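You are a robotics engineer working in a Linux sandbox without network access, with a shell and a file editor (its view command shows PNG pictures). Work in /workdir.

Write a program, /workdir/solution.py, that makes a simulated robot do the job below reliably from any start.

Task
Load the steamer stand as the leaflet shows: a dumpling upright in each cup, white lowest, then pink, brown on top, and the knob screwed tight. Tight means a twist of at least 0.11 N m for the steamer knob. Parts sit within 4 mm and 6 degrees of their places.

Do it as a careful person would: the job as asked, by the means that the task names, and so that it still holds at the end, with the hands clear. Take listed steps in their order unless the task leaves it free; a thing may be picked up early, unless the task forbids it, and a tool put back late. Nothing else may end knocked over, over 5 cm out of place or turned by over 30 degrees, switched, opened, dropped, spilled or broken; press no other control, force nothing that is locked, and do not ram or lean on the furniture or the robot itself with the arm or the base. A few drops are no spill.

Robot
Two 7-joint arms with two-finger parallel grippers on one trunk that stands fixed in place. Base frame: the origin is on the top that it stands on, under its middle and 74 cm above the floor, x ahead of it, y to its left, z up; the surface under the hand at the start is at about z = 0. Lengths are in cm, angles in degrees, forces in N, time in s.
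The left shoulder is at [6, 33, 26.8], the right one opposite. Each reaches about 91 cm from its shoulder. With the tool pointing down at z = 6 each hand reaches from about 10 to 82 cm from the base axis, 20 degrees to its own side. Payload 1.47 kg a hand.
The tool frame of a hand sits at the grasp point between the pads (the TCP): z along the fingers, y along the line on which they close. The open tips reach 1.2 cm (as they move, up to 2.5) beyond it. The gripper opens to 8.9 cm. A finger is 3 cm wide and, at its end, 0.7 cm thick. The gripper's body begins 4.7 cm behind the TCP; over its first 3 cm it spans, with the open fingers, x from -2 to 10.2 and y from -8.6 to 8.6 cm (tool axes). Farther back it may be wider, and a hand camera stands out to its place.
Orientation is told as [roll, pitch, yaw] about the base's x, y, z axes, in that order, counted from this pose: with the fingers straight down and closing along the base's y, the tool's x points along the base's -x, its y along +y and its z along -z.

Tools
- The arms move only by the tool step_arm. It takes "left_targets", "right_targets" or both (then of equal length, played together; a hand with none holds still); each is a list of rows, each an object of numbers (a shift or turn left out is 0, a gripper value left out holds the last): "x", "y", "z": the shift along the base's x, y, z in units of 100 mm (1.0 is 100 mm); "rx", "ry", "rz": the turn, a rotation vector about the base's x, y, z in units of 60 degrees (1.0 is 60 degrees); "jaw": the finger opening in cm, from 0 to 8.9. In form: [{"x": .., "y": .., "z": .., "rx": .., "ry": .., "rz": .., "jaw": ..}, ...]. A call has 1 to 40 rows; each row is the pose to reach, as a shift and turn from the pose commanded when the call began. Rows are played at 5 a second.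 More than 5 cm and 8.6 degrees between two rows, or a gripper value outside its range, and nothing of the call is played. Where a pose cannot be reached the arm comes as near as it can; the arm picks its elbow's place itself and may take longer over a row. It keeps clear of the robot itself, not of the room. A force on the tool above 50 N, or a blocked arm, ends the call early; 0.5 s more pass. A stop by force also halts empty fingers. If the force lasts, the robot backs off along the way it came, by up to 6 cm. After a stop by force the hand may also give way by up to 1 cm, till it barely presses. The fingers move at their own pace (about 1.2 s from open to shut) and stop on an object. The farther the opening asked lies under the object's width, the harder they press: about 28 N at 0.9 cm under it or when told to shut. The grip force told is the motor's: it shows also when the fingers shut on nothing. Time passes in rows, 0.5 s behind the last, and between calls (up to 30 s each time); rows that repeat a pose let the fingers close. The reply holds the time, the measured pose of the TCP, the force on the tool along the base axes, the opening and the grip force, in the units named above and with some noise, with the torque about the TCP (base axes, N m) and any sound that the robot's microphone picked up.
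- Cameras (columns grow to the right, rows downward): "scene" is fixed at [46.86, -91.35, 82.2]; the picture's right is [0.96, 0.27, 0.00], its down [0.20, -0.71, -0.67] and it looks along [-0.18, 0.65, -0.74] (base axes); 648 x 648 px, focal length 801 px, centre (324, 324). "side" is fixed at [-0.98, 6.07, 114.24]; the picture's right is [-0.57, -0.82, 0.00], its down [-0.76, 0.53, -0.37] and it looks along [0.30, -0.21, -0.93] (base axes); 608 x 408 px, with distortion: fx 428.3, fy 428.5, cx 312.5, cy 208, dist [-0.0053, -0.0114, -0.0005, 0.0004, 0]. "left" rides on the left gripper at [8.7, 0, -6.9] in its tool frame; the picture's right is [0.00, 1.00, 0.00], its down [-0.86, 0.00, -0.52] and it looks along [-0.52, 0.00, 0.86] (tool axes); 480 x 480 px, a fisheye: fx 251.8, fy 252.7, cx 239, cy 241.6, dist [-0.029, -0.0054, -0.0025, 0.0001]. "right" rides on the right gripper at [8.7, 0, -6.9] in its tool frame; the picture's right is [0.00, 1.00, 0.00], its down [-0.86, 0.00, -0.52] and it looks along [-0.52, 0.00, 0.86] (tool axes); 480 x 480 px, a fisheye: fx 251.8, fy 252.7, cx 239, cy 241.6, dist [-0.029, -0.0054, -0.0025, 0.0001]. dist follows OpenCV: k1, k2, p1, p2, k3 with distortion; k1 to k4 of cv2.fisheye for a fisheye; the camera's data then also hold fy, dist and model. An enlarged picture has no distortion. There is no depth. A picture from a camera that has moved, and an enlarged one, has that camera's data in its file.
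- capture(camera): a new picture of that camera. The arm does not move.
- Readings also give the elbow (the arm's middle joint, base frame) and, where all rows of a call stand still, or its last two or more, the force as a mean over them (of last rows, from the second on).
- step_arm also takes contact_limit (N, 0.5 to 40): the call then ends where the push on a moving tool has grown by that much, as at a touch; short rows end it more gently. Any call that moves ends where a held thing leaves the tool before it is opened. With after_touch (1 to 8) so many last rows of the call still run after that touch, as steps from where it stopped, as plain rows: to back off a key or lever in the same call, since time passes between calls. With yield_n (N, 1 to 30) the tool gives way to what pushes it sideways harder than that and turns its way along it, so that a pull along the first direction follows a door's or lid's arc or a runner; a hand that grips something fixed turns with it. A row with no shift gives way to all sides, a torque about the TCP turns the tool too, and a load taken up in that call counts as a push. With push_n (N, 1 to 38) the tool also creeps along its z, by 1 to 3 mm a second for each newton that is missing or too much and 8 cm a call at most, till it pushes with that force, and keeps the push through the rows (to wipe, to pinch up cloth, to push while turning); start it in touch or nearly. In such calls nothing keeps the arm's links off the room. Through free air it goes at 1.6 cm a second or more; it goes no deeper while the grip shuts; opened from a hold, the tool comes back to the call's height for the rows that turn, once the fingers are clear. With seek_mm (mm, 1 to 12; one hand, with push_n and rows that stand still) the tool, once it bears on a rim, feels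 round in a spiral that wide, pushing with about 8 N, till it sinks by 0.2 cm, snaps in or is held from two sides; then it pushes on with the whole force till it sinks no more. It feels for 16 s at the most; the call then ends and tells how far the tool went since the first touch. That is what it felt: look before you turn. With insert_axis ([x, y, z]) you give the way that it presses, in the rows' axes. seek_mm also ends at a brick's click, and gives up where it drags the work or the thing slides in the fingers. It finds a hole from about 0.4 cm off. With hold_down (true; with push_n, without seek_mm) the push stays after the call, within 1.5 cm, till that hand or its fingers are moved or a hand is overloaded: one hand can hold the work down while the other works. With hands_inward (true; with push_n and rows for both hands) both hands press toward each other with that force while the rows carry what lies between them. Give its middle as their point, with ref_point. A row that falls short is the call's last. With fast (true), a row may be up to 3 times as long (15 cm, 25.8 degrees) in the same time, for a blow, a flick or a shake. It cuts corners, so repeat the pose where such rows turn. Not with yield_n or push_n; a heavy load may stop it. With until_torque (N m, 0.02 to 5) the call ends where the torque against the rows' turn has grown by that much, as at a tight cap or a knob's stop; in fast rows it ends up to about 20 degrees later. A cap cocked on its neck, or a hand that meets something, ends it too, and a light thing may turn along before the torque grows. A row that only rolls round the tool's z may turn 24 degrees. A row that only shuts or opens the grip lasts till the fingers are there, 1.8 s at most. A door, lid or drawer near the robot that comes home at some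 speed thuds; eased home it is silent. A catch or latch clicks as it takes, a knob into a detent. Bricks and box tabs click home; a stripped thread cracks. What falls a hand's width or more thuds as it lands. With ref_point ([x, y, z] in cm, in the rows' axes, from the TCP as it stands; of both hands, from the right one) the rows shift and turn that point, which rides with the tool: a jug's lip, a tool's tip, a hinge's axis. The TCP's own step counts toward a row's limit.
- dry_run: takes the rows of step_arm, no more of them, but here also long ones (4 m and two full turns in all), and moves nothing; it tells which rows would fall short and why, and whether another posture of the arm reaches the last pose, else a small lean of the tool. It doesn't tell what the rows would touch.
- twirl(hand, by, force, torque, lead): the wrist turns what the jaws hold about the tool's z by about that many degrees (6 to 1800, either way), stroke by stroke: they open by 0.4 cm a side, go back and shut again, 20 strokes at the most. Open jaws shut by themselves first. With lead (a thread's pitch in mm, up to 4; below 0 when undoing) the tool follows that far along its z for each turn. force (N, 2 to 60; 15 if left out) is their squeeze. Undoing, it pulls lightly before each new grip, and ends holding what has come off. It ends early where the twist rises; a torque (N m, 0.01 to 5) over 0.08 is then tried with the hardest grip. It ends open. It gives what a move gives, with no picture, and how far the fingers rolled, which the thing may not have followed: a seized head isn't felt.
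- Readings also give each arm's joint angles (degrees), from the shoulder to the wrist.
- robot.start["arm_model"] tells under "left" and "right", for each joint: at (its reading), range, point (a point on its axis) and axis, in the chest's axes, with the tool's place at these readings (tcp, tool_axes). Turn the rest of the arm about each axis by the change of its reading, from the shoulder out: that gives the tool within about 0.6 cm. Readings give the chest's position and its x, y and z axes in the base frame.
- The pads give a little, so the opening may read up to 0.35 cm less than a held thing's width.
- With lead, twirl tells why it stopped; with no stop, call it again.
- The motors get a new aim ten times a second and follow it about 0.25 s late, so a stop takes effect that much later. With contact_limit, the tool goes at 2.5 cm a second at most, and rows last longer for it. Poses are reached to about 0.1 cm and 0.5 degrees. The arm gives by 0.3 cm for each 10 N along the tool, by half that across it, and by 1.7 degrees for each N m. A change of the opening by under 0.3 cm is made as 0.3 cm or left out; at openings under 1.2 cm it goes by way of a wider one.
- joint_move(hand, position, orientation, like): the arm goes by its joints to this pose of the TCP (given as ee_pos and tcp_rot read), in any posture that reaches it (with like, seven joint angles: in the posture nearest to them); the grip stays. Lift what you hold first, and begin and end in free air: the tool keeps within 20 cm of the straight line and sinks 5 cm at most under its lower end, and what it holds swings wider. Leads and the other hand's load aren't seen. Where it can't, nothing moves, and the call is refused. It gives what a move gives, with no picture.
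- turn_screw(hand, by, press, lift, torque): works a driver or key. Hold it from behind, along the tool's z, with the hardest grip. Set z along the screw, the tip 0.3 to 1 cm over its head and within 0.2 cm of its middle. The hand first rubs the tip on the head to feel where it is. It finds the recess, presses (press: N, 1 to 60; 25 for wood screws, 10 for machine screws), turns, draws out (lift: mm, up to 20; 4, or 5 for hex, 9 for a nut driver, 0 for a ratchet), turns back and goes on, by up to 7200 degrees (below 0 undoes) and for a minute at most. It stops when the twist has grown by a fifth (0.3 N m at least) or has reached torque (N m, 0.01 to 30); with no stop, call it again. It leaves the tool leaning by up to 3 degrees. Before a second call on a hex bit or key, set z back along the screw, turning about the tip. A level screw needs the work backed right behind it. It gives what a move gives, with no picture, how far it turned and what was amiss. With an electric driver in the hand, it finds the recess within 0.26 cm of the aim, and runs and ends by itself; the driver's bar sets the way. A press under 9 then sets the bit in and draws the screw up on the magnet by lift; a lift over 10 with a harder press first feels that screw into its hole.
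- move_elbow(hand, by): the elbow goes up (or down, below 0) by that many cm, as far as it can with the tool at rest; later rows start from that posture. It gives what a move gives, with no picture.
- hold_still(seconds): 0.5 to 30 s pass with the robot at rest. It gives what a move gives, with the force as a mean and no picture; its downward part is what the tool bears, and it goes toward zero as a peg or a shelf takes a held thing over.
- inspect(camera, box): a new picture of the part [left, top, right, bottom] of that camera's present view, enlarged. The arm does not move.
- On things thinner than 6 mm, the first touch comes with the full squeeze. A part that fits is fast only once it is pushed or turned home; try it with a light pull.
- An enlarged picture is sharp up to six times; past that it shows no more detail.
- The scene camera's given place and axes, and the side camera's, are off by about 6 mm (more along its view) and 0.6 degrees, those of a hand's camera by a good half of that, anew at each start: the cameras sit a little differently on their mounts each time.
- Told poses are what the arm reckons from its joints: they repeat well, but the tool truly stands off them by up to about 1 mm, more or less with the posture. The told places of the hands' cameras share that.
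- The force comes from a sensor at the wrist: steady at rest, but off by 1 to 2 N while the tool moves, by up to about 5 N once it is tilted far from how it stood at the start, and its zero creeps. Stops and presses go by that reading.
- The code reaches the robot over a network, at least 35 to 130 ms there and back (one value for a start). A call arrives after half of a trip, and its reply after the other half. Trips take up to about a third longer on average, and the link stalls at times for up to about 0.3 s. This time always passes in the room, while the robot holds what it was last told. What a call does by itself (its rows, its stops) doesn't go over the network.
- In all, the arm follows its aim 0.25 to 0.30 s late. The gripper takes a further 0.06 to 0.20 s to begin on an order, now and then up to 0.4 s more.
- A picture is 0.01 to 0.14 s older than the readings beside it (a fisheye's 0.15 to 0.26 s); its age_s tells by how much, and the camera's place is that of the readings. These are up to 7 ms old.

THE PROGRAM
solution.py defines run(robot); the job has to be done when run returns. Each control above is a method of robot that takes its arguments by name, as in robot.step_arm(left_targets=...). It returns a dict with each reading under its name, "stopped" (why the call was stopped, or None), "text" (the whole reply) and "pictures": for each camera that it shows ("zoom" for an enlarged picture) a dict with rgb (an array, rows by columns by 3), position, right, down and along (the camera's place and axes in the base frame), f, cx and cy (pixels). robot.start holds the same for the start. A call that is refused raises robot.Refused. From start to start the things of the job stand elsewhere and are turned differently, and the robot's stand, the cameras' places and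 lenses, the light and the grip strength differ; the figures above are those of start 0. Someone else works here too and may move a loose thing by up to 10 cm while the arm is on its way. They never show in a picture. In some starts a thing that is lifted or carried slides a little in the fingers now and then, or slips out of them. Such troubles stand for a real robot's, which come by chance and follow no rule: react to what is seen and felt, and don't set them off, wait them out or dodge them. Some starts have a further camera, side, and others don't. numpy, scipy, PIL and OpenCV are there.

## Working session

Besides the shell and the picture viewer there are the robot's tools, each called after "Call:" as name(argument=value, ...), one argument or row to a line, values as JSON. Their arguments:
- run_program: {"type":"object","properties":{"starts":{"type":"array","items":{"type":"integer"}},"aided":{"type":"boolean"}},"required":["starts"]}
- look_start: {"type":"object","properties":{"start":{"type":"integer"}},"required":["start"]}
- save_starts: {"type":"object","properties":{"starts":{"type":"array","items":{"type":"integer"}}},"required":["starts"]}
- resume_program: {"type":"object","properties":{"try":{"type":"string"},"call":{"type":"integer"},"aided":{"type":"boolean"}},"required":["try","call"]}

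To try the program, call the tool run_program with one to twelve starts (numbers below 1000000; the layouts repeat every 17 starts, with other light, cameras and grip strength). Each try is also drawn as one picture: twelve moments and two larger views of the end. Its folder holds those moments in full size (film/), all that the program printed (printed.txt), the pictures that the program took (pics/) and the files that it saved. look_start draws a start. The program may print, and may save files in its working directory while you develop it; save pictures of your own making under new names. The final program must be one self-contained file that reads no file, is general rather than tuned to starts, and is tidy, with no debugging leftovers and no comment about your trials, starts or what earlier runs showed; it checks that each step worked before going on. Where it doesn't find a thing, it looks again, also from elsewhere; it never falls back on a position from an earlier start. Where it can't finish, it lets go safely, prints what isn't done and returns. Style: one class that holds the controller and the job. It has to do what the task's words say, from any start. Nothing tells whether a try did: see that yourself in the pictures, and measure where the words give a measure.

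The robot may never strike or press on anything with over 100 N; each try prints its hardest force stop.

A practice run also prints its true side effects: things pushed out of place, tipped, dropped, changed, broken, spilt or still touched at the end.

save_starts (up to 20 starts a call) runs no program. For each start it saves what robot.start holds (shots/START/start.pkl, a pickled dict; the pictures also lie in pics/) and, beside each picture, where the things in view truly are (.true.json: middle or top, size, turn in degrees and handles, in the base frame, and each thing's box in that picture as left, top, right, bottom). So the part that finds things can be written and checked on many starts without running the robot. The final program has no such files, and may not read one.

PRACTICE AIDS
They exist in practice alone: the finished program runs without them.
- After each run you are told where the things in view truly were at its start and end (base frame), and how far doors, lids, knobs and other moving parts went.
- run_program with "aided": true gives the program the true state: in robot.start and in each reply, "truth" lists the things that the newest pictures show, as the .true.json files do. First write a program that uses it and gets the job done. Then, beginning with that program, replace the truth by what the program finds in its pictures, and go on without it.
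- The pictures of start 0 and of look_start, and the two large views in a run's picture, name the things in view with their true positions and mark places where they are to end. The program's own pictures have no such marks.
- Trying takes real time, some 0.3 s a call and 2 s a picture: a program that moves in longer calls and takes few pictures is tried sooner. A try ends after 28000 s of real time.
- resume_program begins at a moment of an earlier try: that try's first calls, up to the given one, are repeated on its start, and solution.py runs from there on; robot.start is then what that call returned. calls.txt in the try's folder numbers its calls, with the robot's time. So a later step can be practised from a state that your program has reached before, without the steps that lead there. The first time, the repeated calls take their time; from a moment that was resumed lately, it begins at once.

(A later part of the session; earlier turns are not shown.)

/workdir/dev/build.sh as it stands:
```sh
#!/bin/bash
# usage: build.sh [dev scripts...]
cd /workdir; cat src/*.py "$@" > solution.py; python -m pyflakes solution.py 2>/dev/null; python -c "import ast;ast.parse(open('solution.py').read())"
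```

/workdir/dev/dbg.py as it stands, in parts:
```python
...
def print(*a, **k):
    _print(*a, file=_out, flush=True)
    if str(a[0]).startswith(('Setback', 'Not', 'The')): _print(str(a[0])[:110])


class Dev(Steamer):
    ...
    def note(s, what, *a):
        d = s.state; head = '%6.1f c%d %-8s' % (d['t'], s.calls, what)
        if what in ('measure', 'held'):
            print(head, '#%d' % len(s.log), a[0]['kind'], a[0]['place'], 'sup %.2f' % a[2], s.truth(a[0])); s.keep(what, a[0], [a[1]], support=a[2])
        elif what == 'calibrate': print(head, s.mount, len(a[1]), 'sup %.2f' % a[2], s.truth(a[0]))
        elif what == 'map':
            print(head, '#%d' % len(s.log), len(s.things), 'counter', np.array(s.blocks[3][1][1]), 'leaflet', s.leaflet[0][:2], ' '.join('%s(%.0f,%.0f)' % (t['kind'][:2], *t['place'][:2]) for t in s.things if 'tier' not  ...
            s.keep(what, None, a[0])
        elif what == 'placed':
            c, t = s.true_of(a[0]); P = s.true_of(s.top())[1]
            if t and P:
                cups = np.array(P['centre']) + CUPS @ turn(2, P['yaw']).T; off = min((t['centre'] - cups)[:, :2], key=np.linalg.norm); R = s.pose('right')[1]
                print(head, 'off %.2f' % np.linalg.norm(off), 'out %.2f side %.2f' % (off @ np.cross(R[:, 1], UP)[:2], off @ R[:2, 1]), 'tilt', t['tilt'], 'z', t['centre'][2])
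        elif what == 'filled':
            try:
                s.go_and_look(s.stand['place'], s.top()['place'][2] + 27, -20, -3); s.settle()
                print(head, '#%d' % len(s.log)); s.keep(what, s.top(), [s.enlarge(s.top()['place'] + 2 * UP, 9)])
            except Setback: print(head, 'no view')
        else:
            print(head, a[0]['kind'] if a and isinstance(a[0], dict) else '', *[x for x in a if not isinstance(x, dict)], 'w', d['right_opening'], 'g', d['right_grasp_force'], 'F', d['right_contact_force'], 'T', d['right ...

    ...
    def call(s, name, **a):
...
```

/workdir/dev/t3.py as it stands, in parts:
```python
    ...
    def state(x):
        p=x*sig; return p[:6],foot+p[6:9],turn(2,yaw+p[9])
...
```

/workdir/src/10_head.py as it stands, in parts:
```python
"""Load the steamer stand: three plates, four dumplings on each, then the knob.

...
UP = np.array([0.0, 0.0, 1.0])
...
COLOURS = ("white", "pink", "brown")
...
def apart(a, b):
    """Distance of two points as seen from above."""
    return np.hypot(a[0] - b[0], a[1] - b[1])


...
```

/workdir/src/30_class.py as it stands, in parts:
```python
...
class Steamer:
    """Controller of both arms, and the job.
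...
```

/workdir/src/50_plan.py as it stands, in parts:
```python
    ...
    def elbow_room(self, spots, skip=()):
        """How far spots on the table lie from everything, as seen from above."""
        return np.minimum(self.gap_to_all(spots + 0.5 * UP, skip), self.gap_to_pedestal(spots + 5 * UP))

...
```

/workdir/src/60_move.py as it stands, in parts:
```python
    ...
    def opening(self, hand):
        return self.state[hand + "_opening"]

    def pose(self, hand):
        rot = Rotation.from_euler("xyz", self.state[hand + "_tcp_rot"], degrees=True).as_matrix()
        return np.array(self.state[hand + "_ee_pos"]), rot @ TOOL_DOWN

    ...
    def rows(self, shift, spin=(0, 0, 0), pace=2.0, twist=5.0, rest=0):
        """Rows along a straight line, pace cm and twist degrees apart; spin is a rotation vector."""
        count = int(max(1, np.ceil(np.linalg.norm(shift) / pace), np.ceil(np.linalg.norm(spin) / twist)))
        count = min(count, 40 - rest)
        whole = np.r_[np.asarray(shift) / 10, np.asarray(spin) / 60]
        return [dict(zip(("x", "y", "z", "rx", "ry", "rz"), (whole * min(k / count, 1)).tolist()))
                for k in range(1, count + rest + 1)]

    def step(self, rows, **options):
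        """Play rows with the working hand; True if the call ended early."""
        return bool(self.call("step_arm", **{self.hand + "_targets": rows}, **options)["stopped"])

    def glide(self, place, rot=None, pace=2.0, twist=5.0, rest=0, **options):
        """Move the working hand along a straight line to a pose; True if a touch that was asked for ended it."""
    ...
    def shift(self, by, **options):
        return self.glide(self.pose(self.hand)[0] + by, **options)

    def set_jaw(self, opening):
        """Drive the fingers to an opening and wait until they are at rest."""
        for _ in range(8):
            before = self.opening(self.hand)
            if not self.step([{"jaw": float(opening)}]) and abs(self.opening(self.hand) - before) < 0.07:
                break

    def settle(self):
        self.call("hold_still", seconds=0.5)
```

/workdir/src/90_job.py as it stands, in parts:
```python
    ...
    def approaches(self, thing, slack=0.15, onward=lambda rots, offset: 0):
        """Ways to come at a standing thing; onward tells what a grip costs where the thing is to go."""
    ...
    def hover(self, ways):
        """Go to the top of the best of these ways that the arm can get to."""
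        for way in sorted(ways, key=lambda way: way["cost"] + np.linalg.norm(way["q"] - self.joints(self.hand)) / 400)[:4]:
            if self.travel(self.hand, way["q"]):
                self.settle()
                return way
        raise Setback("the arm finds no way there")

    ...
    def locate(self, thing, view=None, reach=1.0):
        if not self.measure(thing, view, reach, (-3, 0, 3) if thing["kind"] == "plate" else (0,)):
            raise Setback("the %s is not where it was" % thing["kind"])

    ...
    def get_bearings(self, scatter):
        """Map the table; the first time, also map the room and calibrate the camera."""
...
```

```bash
cd /workdir; grep -l "'proc'" runs/*/log.txt runs/*/printed.txt 2>/dev/null; for f in $(grep -l "'proc'" runs/*/log.txt | tail -1); do head -60 $f | cut -c1-200; done
```

```text
runs/029_start1/log.txt
runs/029_start12/log.txt
runs/029_start19/log.txt
runs/029_start2/log.txt
runs/029_start4/log.txt
runs/029_start6/log.txt
runs/029_start8/log.txt
# counter ((np.float64(11.299999999999995), -300, 0), (200, np.float64(-80.19999999999983), 16.9))
{'proc': 'D', 'h': 0.55, 'ask': 3.15, 'i': 0, 'R': [(3.12, 4.8, False, 0.7), (3.12, 4.9, False, 0.8)], 'z': 0.0, 'tl': 0, 'kind': 'white'}
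{'proc': 'D', 'h': 0.55, 'ask': 2.7, 'i': 0, 'R': [(2.96, 8.4, False, 0.1), (2.96, 8.2, False, 0.2)], 'z': 0.0, 'tl': 0, 'kind': 'white'}
{'proc': 'L', 'h': 0.85, 'ask': 2.9, 'i': 0, 'R': [(3.08, 5.6, False, -0.1), (3.08, 5.1, False, -0.2)], 'z': 1.2, 'tl': 0, 'kind': 'white'}
{'proc': 'C', 'h': 0.55, 'ask': 2.7, 'i': 0, 'R': [(2.96, 8.0, False, 3.4), (2.96, 8.8, False, 3.2)], 'z': 0.0, 'tl': 1, 'kind': 'white'}
{'proc': 'L', 'h': 0.85, 'ask': 3.15, 'i': 0, 'R': [(3.16, 0.0, True, 0.1), (3.16, 0.1, False, 0.2)], 'z': 0.0, 'tl': 0, 'kind': 'white'}
{'proc': 'L', 'h': 0.85, 'ask': 2.9, 'i': 0, 'R': [(3.04, 3.5, False, -0.1), (3.04, 3.8, False, -0.2)], 'z': 1.2, 'tl': 0, 'kind': 'white'}
{'proc': 'C', 'h': 0.55, 'ask': 2.7, 'i': 0, 'R': [(2.92, 6.8, False, 3.5), (2.92, 7.4, False, 3.3)], 'z': 0.0, 'tl': 0, 'kind': 'white'}
{'proc': 'L', 'h': 0.85, 'ask': 2.9, 'i': 0, 'R': [(3.04, 4.0, False, -0.3), (3.04, 4.2, False, -0.2)], 'z': 1.2, 'tl': 0, 'kind': 'white'}
{'proc': 'D', 'h': 0.55, 'ask': 3.15, 'i': 0, 'R': [(3.2, 1.9, False, 0.3), (3.2, 1.9, False, 0.4)], 'z': 0.0, 'tl': 0, 'kind': 'white'}
{'proc': 'A', 'h': 0.55, 'ask': 2.7, 'i': 0, 'R': [(2.84, 10.1, False, 0.1), (2.92, 7.1, False, -0.2)], 'z': 0.0, 'tl': 0, 'kind': 'white'}
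{'proc': 'L', 'h': 0.85, 'ask': 2.7, 'i': 0, 'R': [(2.92, 6.0, False, -0.5), (2.92, 7.0, False, -0.4)], 'z': 1.1, 'tl': 0, 'kind': 'white'}
{'proc': 'C', 'h': 0.85, 'ask': 2.7, 'i': 0, 'R': [(2.92, 6.1, False, 3.5), (2.92, 6.5, False, 3.5)], 'z': 0.0, 'tl': 0, 'kind': 'white'}
{'proc': 'L', 'h': 0.85, 'ask': 2.7, 'i': 0, 'R': [(2.92, 7.1, False, -0.4), (2.92, 6.8, False, -0.4)], 'z': 1.2, 'tl': 1, 'kind': 'white'}
{'proc': 'L', 'h': 0.85, 'ask': 2.7, 'i': 0, 'R': [(2.92, 6.2, False, 0.0), (2.92, 6.8, False, -0.1)], 'z': 1.1, 'tl': 0, 'kind': 'white'}
{'proc': 'C', 'h': 0.55, 'ask': 3.15, 'i': 0, 'R': [(3.16, 2.6, False, 2.4), (3.16, 2.1, False, 2.3)], 'z': 0.0, 'tl': 0, 'kind': 'white'}
{'proc': 'A', 'h': 0.55, 'ask': 2.9, 'i': 0, 'R': [(2.92, 13.0, False, 0.1), (3.12, 5.6, True, -0.3)], 'z': 0.0, 'tl': 0, 'kind': 'white'}
{'proc': 'A', 'h': 0.85, 'ask': 2.7, 'i': 0, 'R': [(2.88, 5.8, False, 3.5), (2.88, 6.3, False, 3.5)], 'z': 0.0, 'tl': 0, 'kind': 'white'}
{'proc': 'R', 'h': 0.85, 'ask': 2.9, 'i': 0, 'R': [(3.08, 3.6, True, 0.3), (3.88, 0.1, True, -0.1)], 'z': 0.0, 'tl': 0, 'kind': 'white'}
{'proc': 'L', 'h': 0.55, 'ask': 2.7, 'i': 0, 'R': [(3.04, 0.1, False, -0.3), (2.84, 6.7, False, -0.2)], 'z': 1.2, 'tl': 0, 'kind': 'white'}
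{'proc': 'D', 'h': 0.85, 'ask': 2.9, 'i': 0, 'R': [(2.96, 4.1, False, 0.4), (2.96, 3.5, False, 0.6)], 'z': 0.0, 'tl': 0, 'kind': 'white'}
{'proc': 'D', 'h': 0.85, 'ask': 3.15, 'i': 0, 'R': [(3.2, 0.7, False, 0.0), (3.2, 0.8, False, 0.1)], 'z': 0.0, 'tl': 0, 'kind': 'white'}
{'proc': 'C', 'h': 0.55, 'ask': 2.9, 'i': 0, 'R': [(3.04, 3.1, False, 2.8), (3.0, 2.9, False, 3.1)], 'z': 0.0, 'tl': 0, 'kind': 'white'}
{'proc': 'C', 'h': 0.85, 'ask': 2.7, 'i': 0, 'R': [(3.0, 8.5, True, 0.2), (2.81, 5.3, False, 0.3)], 'z': 0.0, 'tl': 0, 'kind': 'white'}
{'proc': 'D', 'h': 0.55, 'ask': 3.15, 'i': 0, 'R': [(3.2, 0.8, False, 0.4), (3.2, 0.3, False, 0.4)], 'z': 0.0, 'tl': 0, 'kind': 'white'}
{'proc': 'D', 'h': 0.85, 'ask': 2.7, 'i': 0, 'R': [(2.81, 5.1, False, 0.3), (2.81, 4.8, False, 0.4)], 'z': 0.0, 'tl': 0, 'kind': 'white'}
{'proc': 'L', 'h': 0.55, 'ask': 2.9, 'i': 0, 'R': [(2.96, 1.4, False, 0.0), (2.96, 1.8, False, -0.1)], 'z': 1.2, 'tl': 1, 'kind': 'white'}
{'proc': 'D', 'h': 0.55, 'ask': 2.9, 'i': 0, 'R': [(2.96, 3.4, False, 0.7), (2.92, 2.9, False, 0.6)], 'z': 0.0, 'tl': 0, 'kind': 'white'}
{'proc': 'R', 'h': 0.55, 'ask': 3.15, 'i': 0, 'R': [(3.16, 0.7, False, 0.5), (3.16, 0.9, False, 0.4)], 'z': 0.0, 'tl': 0, 'kind': 'white'}
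{'proc': 'R', 'h': 0.85, 'ask': 3.15, 'i': 1, 'R': [(3.28, 2.0, False, 0.4), (3.28, 1.9, False, 0.3)], 'z': 0.0, 'tl': 0, 'kind': 'pink'}
{'proc': 'D', 'h': 0.55, 'ask': 3.15, 'i': 1, 'R': [(3.25, 2.0, False, 0.8), (3.25, 2.1, False, 0.9)], 'z': 0.0, 'tl': 0, 'kind': 'pink'}
{'proc': 'C', 'h': 0.85, 'ask': 2.9, 'i': 1, 'R': [(3.32, 1.5, True, 0.2), (3.0, 2.4, False, 0.2)], 'z': 0.0, 'tl': 0, 'kind': 'pink'}
{'proc': 'D', 'h': 0.55, 'ask': 2.7, 'i': 1, 'R': [(2.88, 3.9, False, 0.7), (2.88, 3.8, False, 0.7)], 'z': 0.0, 'tl': 0, 'kind': 'pink'}
{'proc': 'A', 'h': 0.55, 'ask': 2.7, 'i': 1, 'R': [(2.64, 18.6, False, 1.4), (3.16, 0.9, True, 0.3)], 'z': 0.0, 'tl': 0, 'kind': 'pink'}
{'proc': 'D', 'h': 0.55, 'ask': 2.9, 'i': 1, 'R': [(2.72, 14.3, False, 0.2), (3.12, 0.2, True, 0.1)], 'z': 0.0, 'tl': 0, 'kind': 'pink'}
{'proc': 'R', 'h': 0.85, 'ask': 2.7, 'i': 1, 'R': [(2.76, 4.0, False, 0.8), (2.76, 4.2, False, 0.8)], 'z': 0.0, 'tl': 0, 'kind': 'pink'}
{'proc': 'C', 'h': 0.55, 'ask': 3.15, 'i': 1, 'R': [(3.12, 0.1, False, 0.3), (3.12, 0.0, False, 0.3)], 'z': 0.0, 'tl': 0, 'kind': 'pink'}
{'proc': 'D', 'h': 0.55, 'ask': 3.15, 'i': 1, 'R': [(3.12, 0.1, False, 0.3), (3.12, 0.0, False, 0.2)], 'z': 0.0, 'tl': 0, 'kind': 'pink'}
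{'proc': 'R', 'h': 0.85, 'ask': 2.9, 'i': 1, 'R': [(2.84, 11.7, False, 0.2), (2.96, 0.7, True, 0.1)], 'z': 0.0, 'tl': 0, 'kind': 'pink'}
{'proc': 'D', 'h': 0.55, 'ask': 2.9, 'i': 1, 'R': [(3.08, 0.7, True, 0.3), (2.92, 1.0, False, 0.3)], 'z': 0.0, 'tl': 0, 'kind': 'pink'}
{'proc': 'R', 'h': 0.55, 'ask': 2.9, 'i': 1, 'R': [(2.84, 2.2, False, 0.5), (2.84, 2.6, False, 0.6)], 'z': 0.0, 'tl': 1, 'kind': 'pink'}
{'proc': 'A', 'h': 0.55, 'ask': 2.9, 'i': 1, 'R': [(2.92, 1.3, False, 0.3), (2.92, 1.2, False, 0.2)], 'z': 0.0, 'tl': 0, 'kind': 'pink'}
{'proc': 'C', 'h': 0.85, 'ask': 2.7, 'i': 1, 'R': [(2.76, 3.4, False, 3.1), (2.76, 2.9, False, 3.0)], 'z': 0.0, 'tl': 0, 'kind': 'pink'}
{'proc': 'D', 'h': 0.85, 'ask': 2.7, 'i': 1, 'R': [(2.72, 3.4, False, 0.8), (2.72, 3.6, False, 0.7)], 'z': 0.0, 'tl': 0, 'kind': 'pink'}
{'proc': 'C', 'h': 0.55, 'ask': 2.9, 'i': 1, 'R': [(2.92, 0.5, True, 0.1), (2.92, 1.4, False, 0.2)], 'z': 0.0, 'tl': 0, 'kind': 'pink'}
{'proc': 'L', 'h': 0.85, 'ask': 3.15, 'i': 1, 'R': [(3.12, 0.1, False, -0.3), (3.12, 0.0, False, 0.0)], 'z': 0.0, 'tl': 0, 'kind': 'pink'}
{'proc': 'C', 'h': 0.85, 'ask': 3.15, 'i': 1, 'R': [(3.12, 0.0, False, 0.2), (3.12, 0.1, False, 0.2)], 'z': 0.0, 'tl': 0, 'kind': 'pink'}
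{'proc': 'C', 'h': 0.55, 'ask': 2.7, 'i': 1, 'R': [(2.72, 3.8, False, 4.2), (2.72, 4.1, False, 3.0)], 'z': 0.0, 'tl': 0, 'kind': 'pink'}
{'proc': 'C', 'h': 0.85, 'ask': 2.9, 'i': 1, 'R': [(3.16, 1.1, True, 0.1), (2.92, 0.5, False, 0.1)], 'z': 0.0, 'tl': 0, 'kind': 'pink'}
{'proc': 'D', 'h': 0.85, 'ask': 3.15, 'i': 1, 'R': [(3.12, 0.2, False, -0.1), (3.12, 0.0, False, 0.0)], 'z': 0.0, 'tl': 0, 'kind': 'pink'}
{'proc': 'D', 'h': 0.55, 'ask': 3.15, 'i': 1, 'R': [(3.12, 0.0, False, 0.3), (3.12, 0.1, False, 0.4)], 'z': 0.0, 'tl': 0, 'kind': 'pink'}
{'proc': 'L', 'h': 0.55, 'ask': 3.15, 'i': 1, 'R': [(3.12, 0.0, False, 0.1), (3.12, 0.0, False, 0.3)], 'z': 0.0, 'tl': 0, 'kind': 'pink'}
{'proc': 'L', 'h': 0.85, 'ask': 3.15, 'i': 1, 'R': [(3.12, 0.0, False, -0.3), (3.12, 0.0, False, -0.2)], 'z': 0.0, 'tl': 0, 'kind': 'pink'}
{'proc': 'C', 'h': 0.85, 'ask': 2.7, 'i': 1, 'R': [(3.12, 1.3, True, 0.1), (2.76, 3.1, False, 0.3)], 'z': 0.0, 'tl': 0, 'kind': 'pink'}
{'proc': 'R', 'h': 0.85, 'ask': 2.9, 'i': 1, 'R': [(2.81, 11.1, False, 0.0), (3.08, 1.2, True, 0.0)], 'z': 0.0, 'tl': 0, 'kind': 'pink'}
{'proc': 'D', 'h': 0.55, 'ask': 3.15, 'i': 1, 'R': [(3.16, 0.1, False, 0.1), (3.16, 0.2, False, 0.0)], 'z': 0.0, 'tl': 0, 'kind': 'pink'}
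{'proc': 'L', 'h': 0.55, 'ask': 3.15, 'i': 1, 'R': [(3.16, 0.0, False, 0.3), (3.16, 0.0, False, 0.0)], 'z': 0.0, 'tl': 0, 'kind': 'pink'}
{'proc': 'A', 'h': 0.55, 'ask': 2.9, 'i': 2, 'R': [(3.08, 4.3, False, 0.6), (3.08, 4.7, False, 0.7)], 'z': 0.0, 'tl': 0, 'kind': 'pink'}
{'proc': 'A', 'h': 0.85, 'ask': 2.9, 'i': 2, 'R': [(3.16, 7.0, True, 1.4), (2.88, 14.1, False, 0.3)], 'z': 0.0, 'tl': 0, 'kind': 'pink'}
{'proc': 'R', 'h': 0.55, 'ask': 3.15, 'i': 2, 'R': [(3.2, 1.5, False, 0.8), (3.2, 1.7, False, 0.9)], 'z': 0.0, 'tl': 0, 'kind': 'pink'}
```

```bash
cd /workdir; cat > /tmp/g.py <<'E'
import glob,numpy as np
for f in sorted(glob.glob('/workdir/runs/029_start*/log.txt')):
    L=[eval(l) for l in open(f) if l.startswith('{')]
    for i in sorted({d['i'] for d in L}):
        D=[d for d in L if d['i']==i]; s=''
        for d in D[:9]:
            (w1,g1,s1,_),(w2,g2,s2,_)=d['R']
            ev=s1 or s2 or abs(g1-31*(w1-d['ask']))>4.5 or abs(g2-31*(w2-d['ask']))>4.5
            s+=' %s%s%.1f:%.2f/%.0f'%('*' if ev else ' ',d['proc'],d['ask'],w2,g2)
        print(f[-15:-8],D[0]['kind'][:2],s)
E
python /tmp/g.py
```

```text
_start1 br   R2.7:2.92/7 *R3.1:3.24/0 *R2.9:3.12/4 *D3.1:3.29/1  D3.1:3.17/1  A2.9:3.00/3  L2.7:2.83/6  A2.7:2.88/5 *R2.9:3.04/5
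_start1 wh   L3.1:3.19/1  L3.1:3.17/1 *C2.9:3.00/4 *C3.1:3.24/3  L2.7:2.88/7  L3.1:3.19/2  L2.7:2.92/6 *L3.1:3.12/0  C2.9:3.04/3
_start1 br  *C3.1:3.24/2  A2.9:3.08/4  A3.1:3.24/2  D3.1:3.19/2 *D3.1:3.72/1  R2.9:3.08/3  D2.7:2.88/6  C3.1:3.19/1  R2.7:2.92/6
_start1 wh   A2.9:3.12/5  C2.7:3.00/8  C2.9:3.08/5  A2.9:3.12/4  L2.9:3.08/5  L2.9:3.08/5  A2.7:2.95/8  A2.9:3.12/4  D2.9:3.08/4
_start1 br   A3.1:3.12/2 *C2.9:3.00/3  R3.1:3.17/2  D3.1:3.17/2 *C3.1:3.19/2  R2.7:2.88/7  D2.9:3.00/4 *C3.1:3.19/1  D2.9:3.04/3
_start1 wh   L3.1:3.17/1  D2.9:3.04/3  A2.9:3.04/3  C2.7:2.88/7 *C2.9:3.00/3  D2.9:3.04/3  A3.1:3.19/2  R2.9:3.04/4  A2.7:2.83/7
start12 br   D3.1:3.20/3  D2.7:2.95/8  L2.9:3.08/4  C2.7:2.95/7 *L3.1:3.20/0 *L2.9:2.92/0  C2.7:2.85/4  L2.9:3.00/1  D3.1:3.20/0
start12 pi   R3.1:3.20/2 *D3.1:3.25/2  C2.9:3.05/5  D2.7:2.88/6  A2.7:2.92/7 *D2.9:3.25/2  R2.7:2.88/5  C3.1:3.15/1 *D3.1:3.15/1
start12 wh  *A2.9:3.08/6  A2.9:3.00/2  R3.1:3.20/1  C2.9:2.95/2  A2.9:2.95/2  R2.9:2.92/2  A2.9:2.95/1  A2.7:2.85/3  C2.7:2.85/3
start12 pi   L2.9:3.05/5 *D3.1:3.40/5  D3.1:3.25/2  A3.1:3.20/2  D2.7:2.92/7 *R2.9:3.12/5  L3.1:3.20/0  L2.9:3.00/1  L2.7:2.85/3
start12 wh  *A2.9:3.12/0  R2.9:3.00/3  D3.1:3.20/1  R2.7:2.92/4  R3.1:3.20/1  L2.9:3.00/2  A2.9:2.95/2  D3.1:3.20/1  C2.9:3.00/2
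start12 pi   A3.1:3.25/2  R2.7:2.95/7  L2.9:3.08/4  L2.9:3.08/4  A2.7:2.95/7  D2.7:2.92/7  D2.9:3.08/4  L2.9:3.08/4  R2.9:3.08/5
start19 br   D2.7:2.88/6  L3.1:3.21/1  D2.9:3.03/3  A2.9:3.03/3  R3.1:3.21/1  C2.7:2.91/6  C2.7:2.91/5 *R3.1:2.73/13  A2.9:3.03/2
start19 pi   C2.7:2.97/6  C3.1:3.24/2  A2.7:3.00/6  L3.1:3.21/2  C2.7:2.97/6  D2.9:3.03/3  C3.1:3.21/1  L2.7:2.91/5  C2.9:3.03/3
start19 wh   D3.1:3.24/2  R2.9:3.12/4  C2.7:2.97/6  C2.7:3.00/7  D3.1:3.24/2  C2.7:3.00/6  L2.9:3.12/3  D3.1:3.24/1  L2.7:3.00/5
start19 wh   R2.7:3.00/6  C2.9:3.09/4  L2.7:2.91/6  A2.9:3.03/4  R2.9:3.03/4  R2.9:3.09/3  L2.9:3.03/3  C2.7:2.97/4  R2.7:2.97/5
start19 br   D2.9:3.00/4  D3.1:3.21/1  R3.1:3.21/1  A2.9:3.03/4  D2.9:3.03/4  L3.1:3.21/1  C2.7:2.91/6  A2.7:2.91/5  A2.9:3.03/4
start19 pi   L2.7:3.00/7  R2.9:3.12/4  D3.1:3.27/2  A3.1:3.24/3  D2.7:3.00/6 *R2.9:3.15/3 *D3.1:3.24/3  D2.9:3.12/4  R2.7:3.00/7
_start2 br   L2.7:2.87/7 *D2.9:3.08/5  C2.9:2.97/2  D3.1:3.18/1  C2.9:2.97/2  A2.7:2.80/4  R3.1:3.18/0  D3.1:3.15/1  C3.1:3.15/0
_start2 pi   C2.7:2.90/5 *R3.1:3.15/1  C2.7:2.87/4  D3.1:3.15/1 *L3.1:3.18/0 *C3.1:3.15/1  L3.1:3.18/1  D2.7:2.87/4  R2.9:3.01/3
_start2 wh   R2.7:2.97/6 *R3.1:3.39/5  C2.9:3.08/4  D2.9:3.04/4  L2.7:2.90/6  A2.9:3.04/4  C2.7:2.90/5  C2.7:2.90/5  R2.7:2.87/5
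_start2 wh   L2.7:2.97/6  D2.9:3.08/4  A3.1:3.18/2  C2.7:2.90/6  D2.7:2.97/6 *L3.1:3.11/0  C2.9:3.01/4 *R3.1:3.67/1  L2.7:2.87/5
_start2 br   R3.1:3.15/1  D2.7:2.87/5  C2.9:3.01/4  L2.7:2.87/5  C2.7:2.87/6  A2.9:2.97/3  L3.1:3.18/1  C2.9:3.01/3  R2.9:3.04/3
_start2 pi   C3.1:3.25/2  D2.9:3.08/4  L2.7:2.90/6  D2.9:3.04/4 *C3.1:3.25/2  A2.7:2.97/6  A2.9:3.08/4  L3.1:3.25/2  R2.7:2.90/7
_start4 wh   R2.7:2.95/8  A2.9:3.08/4  A2.7:2.92/7  C3.1:3.29/1  D3.1:3.24/2  A2.9:3.08/4  L2.7:2.95/7  C2.9:3.04/3  A3.1:3.19/2
_start4 pi   A2.7:3.00/7  L3.1:3.24/3  L2.9:3.08/5  D3.1:3.24/3  A2.9:3.08/4  R3.1:3.29/2  D2.9:3.12/3  L3.1:3.29/2  L2.9:3.08/4
_start4 pi   A2.7:3.00/7  L3.1:3.24/2  L2.9:3.12/5  R2.7:3.00/7  C2.7:2.92/8  D3.1:3.29/2  D3.1:3.24/2  C2.9:3.08/5  R2.7:2.95/8
_start4 pi   D2.7:2.92/6  A2.9:3.04/4  R2.7:2.92/7  R2.9:3.04/4  A2.7:2.88/7  R3.1:3.24/2  C2.9:3.08/3  A2.7:2.92/6  L3.1:3.19/1
_start4 br   R2.7:3.00/7  C2.7:2.95/6  R2.7:2.95/8  A2.9:3.08/4  D3.1:3.24/2  A2.9:3.12/4  L2.9:3.08/4  D2.9:3.04/4  D3.1:3.19/2
_start4 wh   A2.9:3.08/4  R3.1:3.24/2  A3.1:3.24/2  C2.9:3.08/4  L2.9:3.08/5  C3.1:3.19/2  C2.7:2.92/7  R2.9:3.08/5  C2.9:3.08/4
_start6 wh   C2.9:3.08/5  D2.7:3.00/6  D2.7:3.00/6  L3.1:3.25/2  A2.9:3.08/4  L3.1:3.20/1  R2.9:3.08/4  L2.9:3.08/3  R2.7:2.96/6
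_start6 br   L3.1:3.28/2  L2.7:3.00/7  D2.7:3.04/6  R2.9:3.16/4  C3.1:3.28/2  D2.7:2.96/7  C2.7:3.00/6  R3.1:3.25/2  D2.7:2.96/6
_start6 br   A2.9:3.12/4  R2.9:3.12/4  C2.7:3.00/6  D2.9:3.08/4  L3.1:3.20/2 *A3.1:3.20/0  C2.7:2.92/4  R2.7:2.92/5  C3.1:3.20/1
_start6 pi   D2.9:3.12/5  R3.1:3.32/2  L2.7:3.00/8  L2.7:3.04/7  A3.1:3.28/3  R3.1:3.28/3  A2.9:3.16/4  C2.7:3.04/7  L2.9:3.12/5
_start6 wh   R2.7:3.00/6  D2.9:3.08/4  R2.9:3.08/4  D2.9:3.08/3  D3.1:3.20/2  R3.1:3.20/2  R2.7:2.96/6  A2.9:3.04/4  L3.1:3.20/2
_start6 pi   L2.7:3.04/7  R2.9:3.12/6  L2.7:3.00/8  A2.7:3.04/7  C2.7:3.04/8  A3.1:3.28/2  R2.7:3.04/7  D2.7:3.04/7  A3.1:3.28/2
_start8 wh  *D3.1:3.12/5  D2.7:2.96/8  L2.9:3.08/5  C2.7:2.96/9 *L3.1:3.16/0  L2.9:3.04/4  C2.7:2.92/7  L2.9:3.04/4  D3.1:3.20/2
_start8 pi   R3.1:3.28/2  D3.1:3.25/2 *C2.9:3.00/2  D2.7:2.88/4 *A2.7:3.16/1 *D2.9:3.12/0  R2.7:2.76/4  C3.1:3.12/0  D3.1:3.12/0
_start8 pi   A2.9:3.08/5 *A2.9:2.88/14  R3.1:3.20/2  C2.9:3.00/3  A2.9:3.00/4  R2.9:3.04/3  A2.9:3.00/3 *A2.7:2.88/6 *C2.7:3.00/8
_start8 wh  *L2.9:2.88/0  D3.1:3.12/2  D3.1:3.20/2  A3.1:3.12/2 *D2.7:2.88/8 *R2.9:3.28/5 *L3.1:3.12/0 *L2.9:2.88/1 *L2.7:2.76/1
_start8 br   A2.9:3.08/6 *R2.9:3.80/0  D3.1:3.12/2  R2.7:2.92/6  R3.1:3.20/2  L2.9:3.00/3  A2.9:3.00/3 *D3.1:4.08/0  C2.9:3.04/4
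_start8 wh  *A3.1:3.16/3  R2.7:2.92/8 *L2.9:2.92/0  L2.9:3.00/4  A2.7:2.88/6 *D2.7:3.20/1  D2.9:2.92/2 *L2.9:2.92/0 *R2.9:3.00/2
```

```bash
cd /workdir; ls runs/029_start8; cat runs/029_start8/printed.txt | head; ls runs/033_start27/film | head -20; for n in 18 21 22 24 25 26 27 28 30 31 32 33; do echo $n $(grep -E "gripped  (white|pink|brown)" runs/033_start$n/log.txt | sed -E 's/.* w ([0-9.]+) g ([0-9.]+) F \[[^,]*,[^,]*, ([-0-9.]+)\].*/\1\/\2\/\3/' | tr '\n' ' '); done
```

```text
calls.txt
film
film.png
log.txt
pics
printed.txt
solution.py
00_0s.png
01_43s.png
02_78s.png
03_115s.png
04_163s.png
05_228s.png
06_316s.png
07_439s.png
08_601s.png
09_705s.png
10_824s.png
11_963s.png
18 2.92/5.8/0.4 3.0/6.6/1.0 3.0/6.6/0.2 2.96/5.7/0.5 3.0/6.6/0.7 2.92/5.9/-0.3 2.92/6.4/0.0 3.0/7.1/0.6 2.96/6.5/0.1 2.96/5.8/0.4 3.0/6.6/0.7 3.0/7.3/0.1 2.92/5.7/-0.3
21 2.95/6.5/0.4 2.95/7.8/0.6 2.95/8.5/3.2
22 2.97/5.1/0.7 3.0/5.5/0.7 2.91/4.0/1.4 2.97/5.9/0.4 2.97/6.3/0.6 2.91/6.2/4.3 2.91/5.9/0.2 2.97/5.5/0.4 2.91/4.9/0.2 2.97/6.0/3.4
24 2.91/5.1/0.3 2.97/6.8/0.1 2.97/6.2/0.2 3.0/6.5/0.0 2.97/6.9/3.5 2.91/4.5/0.4 2.91/5.4/0.3 2.97/5.4/0.7 3.0/6.6/1.4 2.91/5.6/0.7 2.91/5.6/4.3 2.91/6.3/0.7 2.91/5.5/0.7 3.0/6.1/1.1
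25 3.0/6.6/0.5 2.96/7.2/0.4 3.0/6.9/0.0 2.96/6.2/0.4 2.96/6.7/0.2 2.96/6.9/2.9 2.92/5.6/2.9 3.0/7.2/1.2 3.0/7.0/0.4 2.96/6.4/0.2 3.0/7.2/0.5 3.0/7.5/0.1
26 2.95/6.9/0.8 2.92/8.5/0.2
27 2.72/1.4/-0.3 2.96/8.3/3.4 2.93/8.0/-0.1 2.96/7.0/-0.1 2.96/7.3/3.0 2.93/7.2/0.1 2.89/6.7/0.0 2.93/8.0/0.1 2.93/7.2/-0.1 2.96/7.6/2.8 2.93/8.0/0.7 2.93/6.6/-0.3 2.89/6.6/-0.1 2.89/7.5/0.4
28 2.91/6.0/0.7 2.97/5.7/1.4 2.91/5.4/2.9 2.88/4.6/4.3 2.83/3.7/4.4 2.88/4.8/4.6 2.97/6.2/1.0
30 2.92/6.0/0.1 2.92/5.4/1.2 3.0/6.6/0.5 2.92/6.4/2.9 3.0/6.4/0.6 3.0/6.6/3.8 3.0/6.7/0.8 3.0/6.8/-0.1
31 2.96/8.4/3.1 2.92/8.2/0.3 3.0/8.1/2.9 2.92/8.3/0.1 2.96/8.0/0.1 2.92/7.0/-0.1 2.92/8.0/0.0 2.96/8.2/-0.1 2.92/8.0/0.2 2.89/6.1/0.1 2.92/6.8/-0.4 2.89/7.1/-0.3 2.92/8.2/-0.2 2.92/6.6/-0.2 2.96/8.4/-0.4
32 2.96/6.8/0.4 2.92/7.0/0.3 2.89/4.9/0.8 2.89/6.8/3.7 2.89/5.3/0.1 2.89/6.2/1.0
33 2.92/8.0/0.2 2.92/7.1/-0.4
```

```bash
cd /workdir; cat > dev/e14.py <<'E'


def run(robot):
    s = Dev(robot); Dev.note = Steamer.note; Dev.call = Steamer.call
    def go(*rows): s.step(list(rows)); return (s.opening('right'), s.state['right_grasp_force'], bool(s.state['stopped']), s.state['right_contact_force'][2], s.state['t'])
    def true(p): return min([t for t in s.state['truth'] if 'dumpling' in t['name']], key=lambda t: apart(t['centre'], p))
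    s.get_bearings(0)
    D = sorted([t for t in s.things if t['kind'] in COLOURS], key=lambda t: -min(s.elbow_room(t['place'], [t]), 6) + apart(t['place'], (36, -33)) / 30)
    for i, d in enumerate(D):
        ask = dict(white=2.4, pink=2.55, brown=2.7)[d['kind']]
        try:
            s.set_jaw(4.6)
            way = s.hover(s.approaches(d))
            s.locate(d, reach=1.2)
            s.glide(d['place'] - way['rot'] @ way['offset'] + way['rise'] / 2, way['rot'])
            for k in range(18):
                t = true(d['place']); d['place'][:2] = t['centre'][:2]
                if t['tilt'] > 10: break
                goal = d['place'] - way['rot'] @ way['offset']
                if np.linalg.norm(goal - s.pose('right')[0]) > 0.15: s.glide(goal, way['rot'], pace=1.0)
                t0 = s.state['t']
                R = [go(dict(jaw=ask)), go({})]
                if k == 0: s.call('hold_still', seconds=20); R.append(go({}))
                print(repr(dict(i=i, k=k, ask=ask, R=R, t0=t0)))
                go(dict(jaw=4.6))
                if s.opening('right') < 4.5: go(dict(jaw=4.6))
                if any(r[2] or r[0] < ask + 0.08 for r in R): break
            s.shift(way['rise'])
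        except Setback as e: print('#', e); s.step(s.rows(7 * UP))
E
dev/build.sh dev/dbg.py dev/e14.py
```

```text
(no output)
```

Call:
run_program(
  starts=[8,12,1,27,31,21],
  aided=true,
)

```text
start 8: the program ran to its end; ended at 1240 s after 757 calls; force stops 0; side effects: ds pink2 broken; picture: runs/034_start8/film.png
truly, at the start (base frame, cm): steamer stand middle [29.1, -31.2, 8.1], turned -89.0 degrees; steamer plate middle [15.4, -12.7, 2.3], turned 179.0 degrees; white dumpling middle [27.6, -43.8, 1.6], turned -121.0 degrees; white dumpling middle [42.3, -37.3, 1.6], turned -171.0 degrees; white dumpling middle [48.1, -61.5, 2.0], turned 103.0 degrees; white dumpling middle [9.8, -60.6, 1.6], turned 60.0 degrees; steamer plate middle [48.8, -3.2, 2.3], turned -77.0 degrees; pink dumpling middle [48.6, -55.3, 2.0], turned 98.0 degrees; pink dumpling middle [27.4, -76.7, 1.6], turned 108.0 degrees; pink dumpling middle [19.1, -46.1, 1.6], turned 6.0 degrees; pink dumpling middle [7.7, -50.3, 1.6], turned -73.0 degrees; steamer plate middle [45.5, -22.2, 2.3], turned -50.0 degrees; brown dumpling middle [28.7, -62.4, 2.0], turned 165.0 degrees; brown dumpling middle [56.0, -62.0, 1.6], turned 57.0 degrees; brown dumpling middle [34.6, -59.0, 2.0], turned -22.0 degrees; brown dumpling middle [48.6, -37.5, 1.6], turned -111.0 degrees
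truly, at the end (base frame, cm): steamer stand middle [29.1, -31.2, 8.1], turned -89.0 degrees; steamer plate middle [15.4, -12.7, 2.3], turned 179.0 degrees; white dumpling middle [27.5, -43.7, 1.6], turned -131.0 degrees; white dumpling middle [42.1, -37.3, 1.6], turned -164.0 degrees; white dumpling middle [46.2, -61.9, 2.0], turned 109.0 degrees; white dumpling middle [9.8, -60.6, 1.6], turned 58.0 degrees; steamer plate middle [48.8, -3.2, 2.3], turned -77.0 degrees; pink dumpling middle [47.1, -54.9, 2.0], turned 100.0 degrees; pink dumpling middle [27.3, -77.0, 1.6], turned 109.0 degrees; pink dumpling middle [22.4, -41.3, 1.5], turned 15.0 degrees; pink dumpling middle [7.7, -49.8, 1.6], turned -79.0 degrees; steamer plate middle [45.5, -22.2, 2.3], turned -50.0 degrees; brown dumpling middle [27.1, -63.1, 2.0], turned 169.0 degrees; brown dumpling middle [56.0, -61.9, 1.6], turned 54.0 degrees; brown dumpling middle [32.6, -59.4, 2.0], turned -29.0 degrees; brown dumpling middle [48.4, -37.8, 1.6], turned -120.0 degrees

start 12: the program ran to its end; ended at 1247 s after 760 calls; force stops 0; side effects: none; picture: runs/034_start12/film.png
truly, at the start (base frame, cm): steamer stand middle [19.0, -27.1, 8.1], turned -93.0 degrees; steamer plate middle [21.1, -6.8, 2.3], turned -119.0 degrees; white dumpling middle [24.3, -56.4, 2.0], turned 155.0 degrees; white dumpling middle [3.5, -56.0, 1.6], turned -110.0 degrees; white dumpling middle [31.3, -75.5, 1.6], turned -95.0 degrees; white dumpling middle [22.7, -38.0, 1.6], turned -25.0 degrees; steamer plate middle [44.4, -3.2, 2.3], turned -97.0 degrees; pink dumpling middle [56.8, -62.0, 1.6], turned -172.0 degrees; pink dumpling middle [44.2, -45.0, 1.6], turned -60.0 degrees; pink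 dumpling middle [19.9, -48.2, 1.6], turned 5.0 degrees; pink dumpling middle [27.1, -69.7, 2.0], turned -41.0 degrees; steamer plate middle [45.5, -22.2, 2.3], turned -50.0 degrees; brown dumpling middle [29.9, -44.3, 1.6], turned 42.0 degrees; brown dumpling middle [40.5, -68.5, 2.0], turned -27.0 degrees; brown dumpling middle [33.5, -62.0, 2.0], turned -102.0 degrees; brown dumpling middle [40.3, -62.2, 2.0], turned 60.0 degrees
truly, at the end (base frame, cm): steamer stand middle [19.0, -27.1, 8.1], turned -93.0 degrees; steamer plate middle [21.1, -6.8, 2.3], turned -119.0 degrees; white dumpling middle [24.7, -56.4, 2.3], turned 151.0 degrees; white dumpling middle [3.5, -55.4, 1.6], turned -116.0 degrees; white dumpling middle [31.1, -76.1, 1.6], turned -99.0 degrees; white dumpling middle [22.3, -37.8, 1.6], turned -20.0 degrees; steamer plate middle [44.4, -3.2, 2.3], turned -97.0 degrees; pink dumpling middle [56.8, -61.8, 1.6], turned 178.0 degrees; pink dumpling middle [44.0, -44.8, 1.6], turned -56.0 degrees; pink dumpling middle [19.7, -48.0, 1.6], turned 5.0 degrees; pink dumpling middle [27.3, -70.1, 2.0], turned -39.0 degrees; steamer plate middle [45.5, -22.2, 2.3], turned -50.0 degrees; brown dumpling middle [29.8, -44.3, 1.6], turned 40.0 degrees; brown dumpling middle [40.9, -69.1, 2.0], turned -19.0 degrees; brown dumpling middle [33.8, -61.9, 2.0], turned -97.0 degrees; brown dumpling middle [40.5, -62.1, 2.0], turned 58.0 degrees

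start 1: the program ran to its end; ended at 1198 s after 769 calls; force stops 0; side effects: none; picture: runs/034_start1/film.png
truly, at the start (base frame, cm): steamer stand middle [21.4, -33.4, 8.1], turned -54.0 degrees; steamer plate middle [12.9, -11.7, 2.3], turned 3.0 degrees; white dumpling middle [17.9, -46.3, 1.6], turned -122.0 degrees; white dumpling middle [7.7, -63.2, 1.6], turned 178.0 degrees; white dumpling middle [57.4, -63.2, 1.6], turned -162.0 degrees; white dumpling middle [28.9, -60.3, 2.0], turned -9.0 degrees; steamer plate middle [42.9, -2.3, 2.3], turned -88.0 degrees; pink dumpling middle [35.3, -60.6, 2.0], turned -102.0 degrees; pink dumpling middle [41.0, -55.5, 2.0], turned -163.0 degrees; pink dumpling middle [27.3, -75.5, 1.6], turned 75.0 degrees; pink dumpling middle [28.5, -65.9, 2.0], turned -58.0 degrees; steamer plate middle [41.8, -27.8, 2.3], turned -87.0 degrees; brown dumpling middle [63.8, -68.4, 1.6], turned 27.0 degrees; brown dumpling middle [38.8, -44.3, 1.6], turned 160.0 degrees; brown dumpling middle [11.8, -54.0, 1.6], turned -171.0 degrees; brown dumpling middle [41.1, -69.9, 2.0], turned -176.0 degrees
truly, at the end (base frame, cm): steamer stand middle [21.4, -33.4, 8.1], turned -54.0 degrees; steamer plate middle [12.9, -11.7, 2.3], turned 3.0 degrees; white dumpling middle [19.3, -55.9, 1.6], turned -117.0 degrees; white dumpling middle [7.6, -62.9, 1.6], turned 173.0 degrees; white dumpling middle [58.0, -63.0, 1.6], turned -160.0 degrees; white dumpling middle [28.9, -60.3, 2.0], turned -11.0 degrees; steamer plate middle [42.9, -2.3, 2.3], turned -88.0 degrees; pink dumpling middle [34.9, -60.3, 2.0], turned -102.0 degrees; pink dumpling middle [41.0, -56.1, 2.0], turned -162.0 degrees; pink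 dumpling middle [27.2, -76.3, 1.6], turned 80.0 degrees; pink dumpling middle [28.5, -65.8, 2.0], turned -50.0 degrees; steamer plate middle [41.8, -27.8, 2.3], turned -87.0 degrees; brown dumpling middle [64.3, -68.6, 1.6], turned 27.0 degrees; brown dumpling middle [38.2, -44.0, 1.6], turned 160.0 degrees; brown dumpling middle [11.6, -53.6, 1.6], turned -167.0 degrees; brown dumpling middle [41.3, -70.2, 2.0], turned -170.0 degrees

start 27: the program ran to its end; ended at 1218 s after 733 calls; force stops 0; side effects: ds brown1 broken; ds brown2 broken; ds brown3 broken; picture: runs/034_start27/film.png
truly, at the start (base frame, cm): steamer stand middle [26.4, -17.4, 8.1], turned -91.0 degrees; steamer plate middle [24.1, 2.2, 2.3], turned 2.0 degrees; white dumpling middle [24.7, -31.7, 1.6], turned -5.0 degrees; white dumpling middle [41.9, -29.7, 1.6], turned 79.0 degrees; white dumpling middle [31.5, -34.8, 1.6], turned -2.0 degrees; white dumpling middle [20.4, -47.1, 1.6], turned 13.0 degrees; steamer plate middle [42.3, 11.3, 2.3], turned -92.0 degrees; pink dumpling middle [16.6, -34.6, 1.6], turned -127.0 degrees; pink dumpling middle [32.3, -28.2, 1.6], turned 56.0 degrees; pink dumpling middle [45.8, -39.1, 2.0], turned 33.0 degrees; pink dumpling middle [47.6, -22.5, 1.6], turned 29.0 degrees; steamer plate middle [45.5, -7.2, 2.3], turned -50.0 degrees; brown dumpling middle [30.1, -41.4, 2.0], turned -154.0 degrees; brown dumpling middle [39.6, -39.6, 2.0], turned -87.0 degrees; brown dumpling middle [14.3, -41.7, 1.6], turned -178.0 degrees; brown dumpling middle [62.6, -51.9, 1.6], turned 92.0 degrees
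truly, at the end (base frame, cm): steamer stand middle [26.4, -17.4, 8.1], turned -91.0 degrees; steamer plate middle [24.1, 2.2, 2.3], turned 2.0 degrees; white dumpling middle [24.2, -31.7, 1.6], turned 0.0 degrees; white dumpling middle [41.7, -29.7, 1.6], turned 78.0 degrees; white dumpling middle [31.5, -34.7, 1.6], turned -5.0 degrees; white dumpling middle [20.2, -47.1, 1.6], turned 1.0 degrees; steamer plate middle [42.3, 11.3, 2.3], turned -92.0 degrees; pink dumpling middle [16.5, -34.7, 1.6], turned -128.0 degrees; pink dumpling middle [32.3, -28.3, 1.6], turned 62.0 degrees; pink dumpling middle [45.8, -39.0, 2.0], turned 29.0 degrees; pink dumpling middle [47.6, -22.4, 1.6], turned 26.0 degrees; steamer plate middle [45.5, -7.2, 2.3], turned -50.0 degrees; brown dumpling middle [30.3, -47.8, 2.0], turned -152.0 degrees; brown dumpling middle [39.6, -39.5, 2.0], turned -90.0 degrees; brown dumpling middle [13.9, -41.5, 1.6], turned -174.0 degrees; brown dumpling middle [62.8, -52.0, 1.6], turned 94.0 degrees

start 31: the program ran to its end; ended at 1194 s after 733 calls; force stops 0; side effects: ds brown3 broken; picture: runs/034_start31/film.png
truly, at the start (base frame, cm): steamer stand middle [23.3, -35.1, 8.1], turned 101.0 degrees; steamer plate middle [18.0, -7.7, 2.3], turned 46.0 degrees; white dumpling middle [27.3, -69.8, 2.0], turned 179.0 degrees; white dumpling middle [10.7, -46.9, 1.6], turned 20.0 degrees; white dumpling middle [31.2, -77.0, 1.6], turned -141.0 degrees; white dumpling middle [5.3, -54.6, 1.6], turned 102.0 degrees; steamer plate middle [42.0, -5.1, 2.3], turned -54.0 degrees; pink dumpling middle [39.1, -65.2, 2.0], turned -50.0 degrees; pink dumpling middle [42.3, -54.8, 2.0], turned -144.0 degrees; pink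 dumpling middle [25.3, -47.1, 1.6], turned 103.0 degrees; pink dumpling middle [30.1, -60.5, 2.0], turned -22.0 degrees; steamer plate middle [41.2, -27.5, 2.3], turned 176.0 degrees; brown dumpling middle [62.1, -64.1, 1.6], turned -97.0 degrees; brown dumpling middle [20.5, -56.1, 1.6], turned -152.0 degrees; brown dumpling middle [54.8, -69.1, 1.6], turned -104.0 degrees; brown dumpling middle [45.9, -42.6, 1.6], turned 136.0 degrees
truly, at the end (base frame, cm): steamer stand middle [23.3, -35.1, 8.1], turned 101.0 degrees; steamer plate middle [18.0, -7.7, 2.3], turned 46.0 degrees; white dumpling middle [27.0, -70.3, 2.0], turned 178.0 degrees; white dumpling middle [16.1, -54.8, 1.6], turned -6.0 degrees; white dumpling middle [31.2, -77.1, 1.6], turned -139.0 degrees; white dumpling middle [5.3, -54.3, 1.6], turned 91.0 degrees; steamer plate middle [42.0, -5.1, 2.3], turned -54.0 degrees; pink dumpling middle [38.8, -65.1, 2.0], turned -56.0 degrees; pink dumpling middle [42.3, -54.9, 2.0], turned -143.0 degrees; pink dumpling middle [25.2, -47.0, 1.6], turned 94.0 degrees; pink dumpling middle [29.8, -60.3, 2.0], turned -14.0 degrees; steamer plate middle [41.2, -27.5, 2.3], turned 176.0 degrees; brown dumpling middle [62.2, -64.0, 1.6], turned -98.0 degrees; brown dumpling middle [20.2, -56.2, 1.6], turned -145.0 degrees; brown dumpling middle [54.9, -69.0, 1.6], turned -113.0 degrees; brown dumpling middle [45.7, -42.5, 1.6], turned 140.0 degrees

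start 21: the program ran to its end; ended at 1303 s after 813 calls; force stops 0; side effects: none; picture: runs/034_start21/film.png
truly, at the start (base frame, cm): steamer stand middle [14.7, -15.1, 8.1], turned 65.0 degrees; steamer plate middle [16.9, 4.0, 2.3], turned -7.0 degrees; white dumpling middle [16.8, -37.4, 1.6], turned 137.0 degrees; white dumpling middle [8.0, -63.5, 1.6], turned 72.0 degrees; white dumpling middle [52.5, -58.1, 1.6], turned -82.0 degrees; white dumpling middle [32.6, -27.0, 1.6], turned 12.0 degrees; steamer plate middle [52.1, 8.3, 2.3], turned -89.0 degrees; pink dumpling middle [54.0, -65.5, 1.6], turned -81.0 degrees; pink dumpling middle [23.4, -27.8, 1.6], turned -59.0 degrees; pink dumpling middle [39.5, -31.4, 1.6], turned -73.0 degrees; pink dumpling middle [28.2, -20.0, 1.6], turned 9.0 degrees; steamer plate middle [43.7, -12.2, 2.3], turned -55.0 degrees; brown dumpling middle [58.6, -54.5, 1.6], turned 94.0 degrees; brown dumpling middle [41.4, -49.6, 2.0], turned -160.0 degrees; brown dumpling middle [30.9, -65.6, 1.6], turned 34.0 degrees; brown dumpling middle [39.5, -56.8, 2.0], turned 86.0 degrees
truly, at the end (base frame, cm): steamer stand middle [14.7, -15.1, 8.1], turned 65.0 degrees; steamer plate middle [16.9, 4.0, 2.3], turned -7.0 degrees; white dumpling middle [16.7, -37.3, 1.6], turned 133.0 degrees; white dumpling middle [8.4, -63.5, 1.6], turned 62.0 degrees; white dumpling middle [52.7, -58.1, 1.6], turned -73.0 degrees; white dumpling middle [32.5, -26.8, 1.6], turned 21.0 degrees; steamer plate middle [52.1, 8.3, 2.3], turned -89.0 degrees; pink dumpling middle [54.0, -66.0, 1.6], turned -89.0 degrees; pink dumpling middle [23.2, -27.7, 1.6], turned -64.0 degrees; pink dumpling middle [39.0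, -31.4, 1.6], turned -72.0 degrees; pink dumpling middle [28.1, -20.0, 1.6], turned 5.0 degrees; steamer plate middle [43.7, -12.2, 2.3], turned -55.0 degrees; brown dumpling middle [58.6, -54.4, 1.6], turned 88.0 degrees; brown dumpling middle [41.3, -49.5, 2.0], turned -156.0 degrees; brown dumpling middle [30.9, -65.6, 1.6], turned 43.0 degrees; brown dumpling middle [39.2, -56.4, 2.0], turned 94.0 degrees
```

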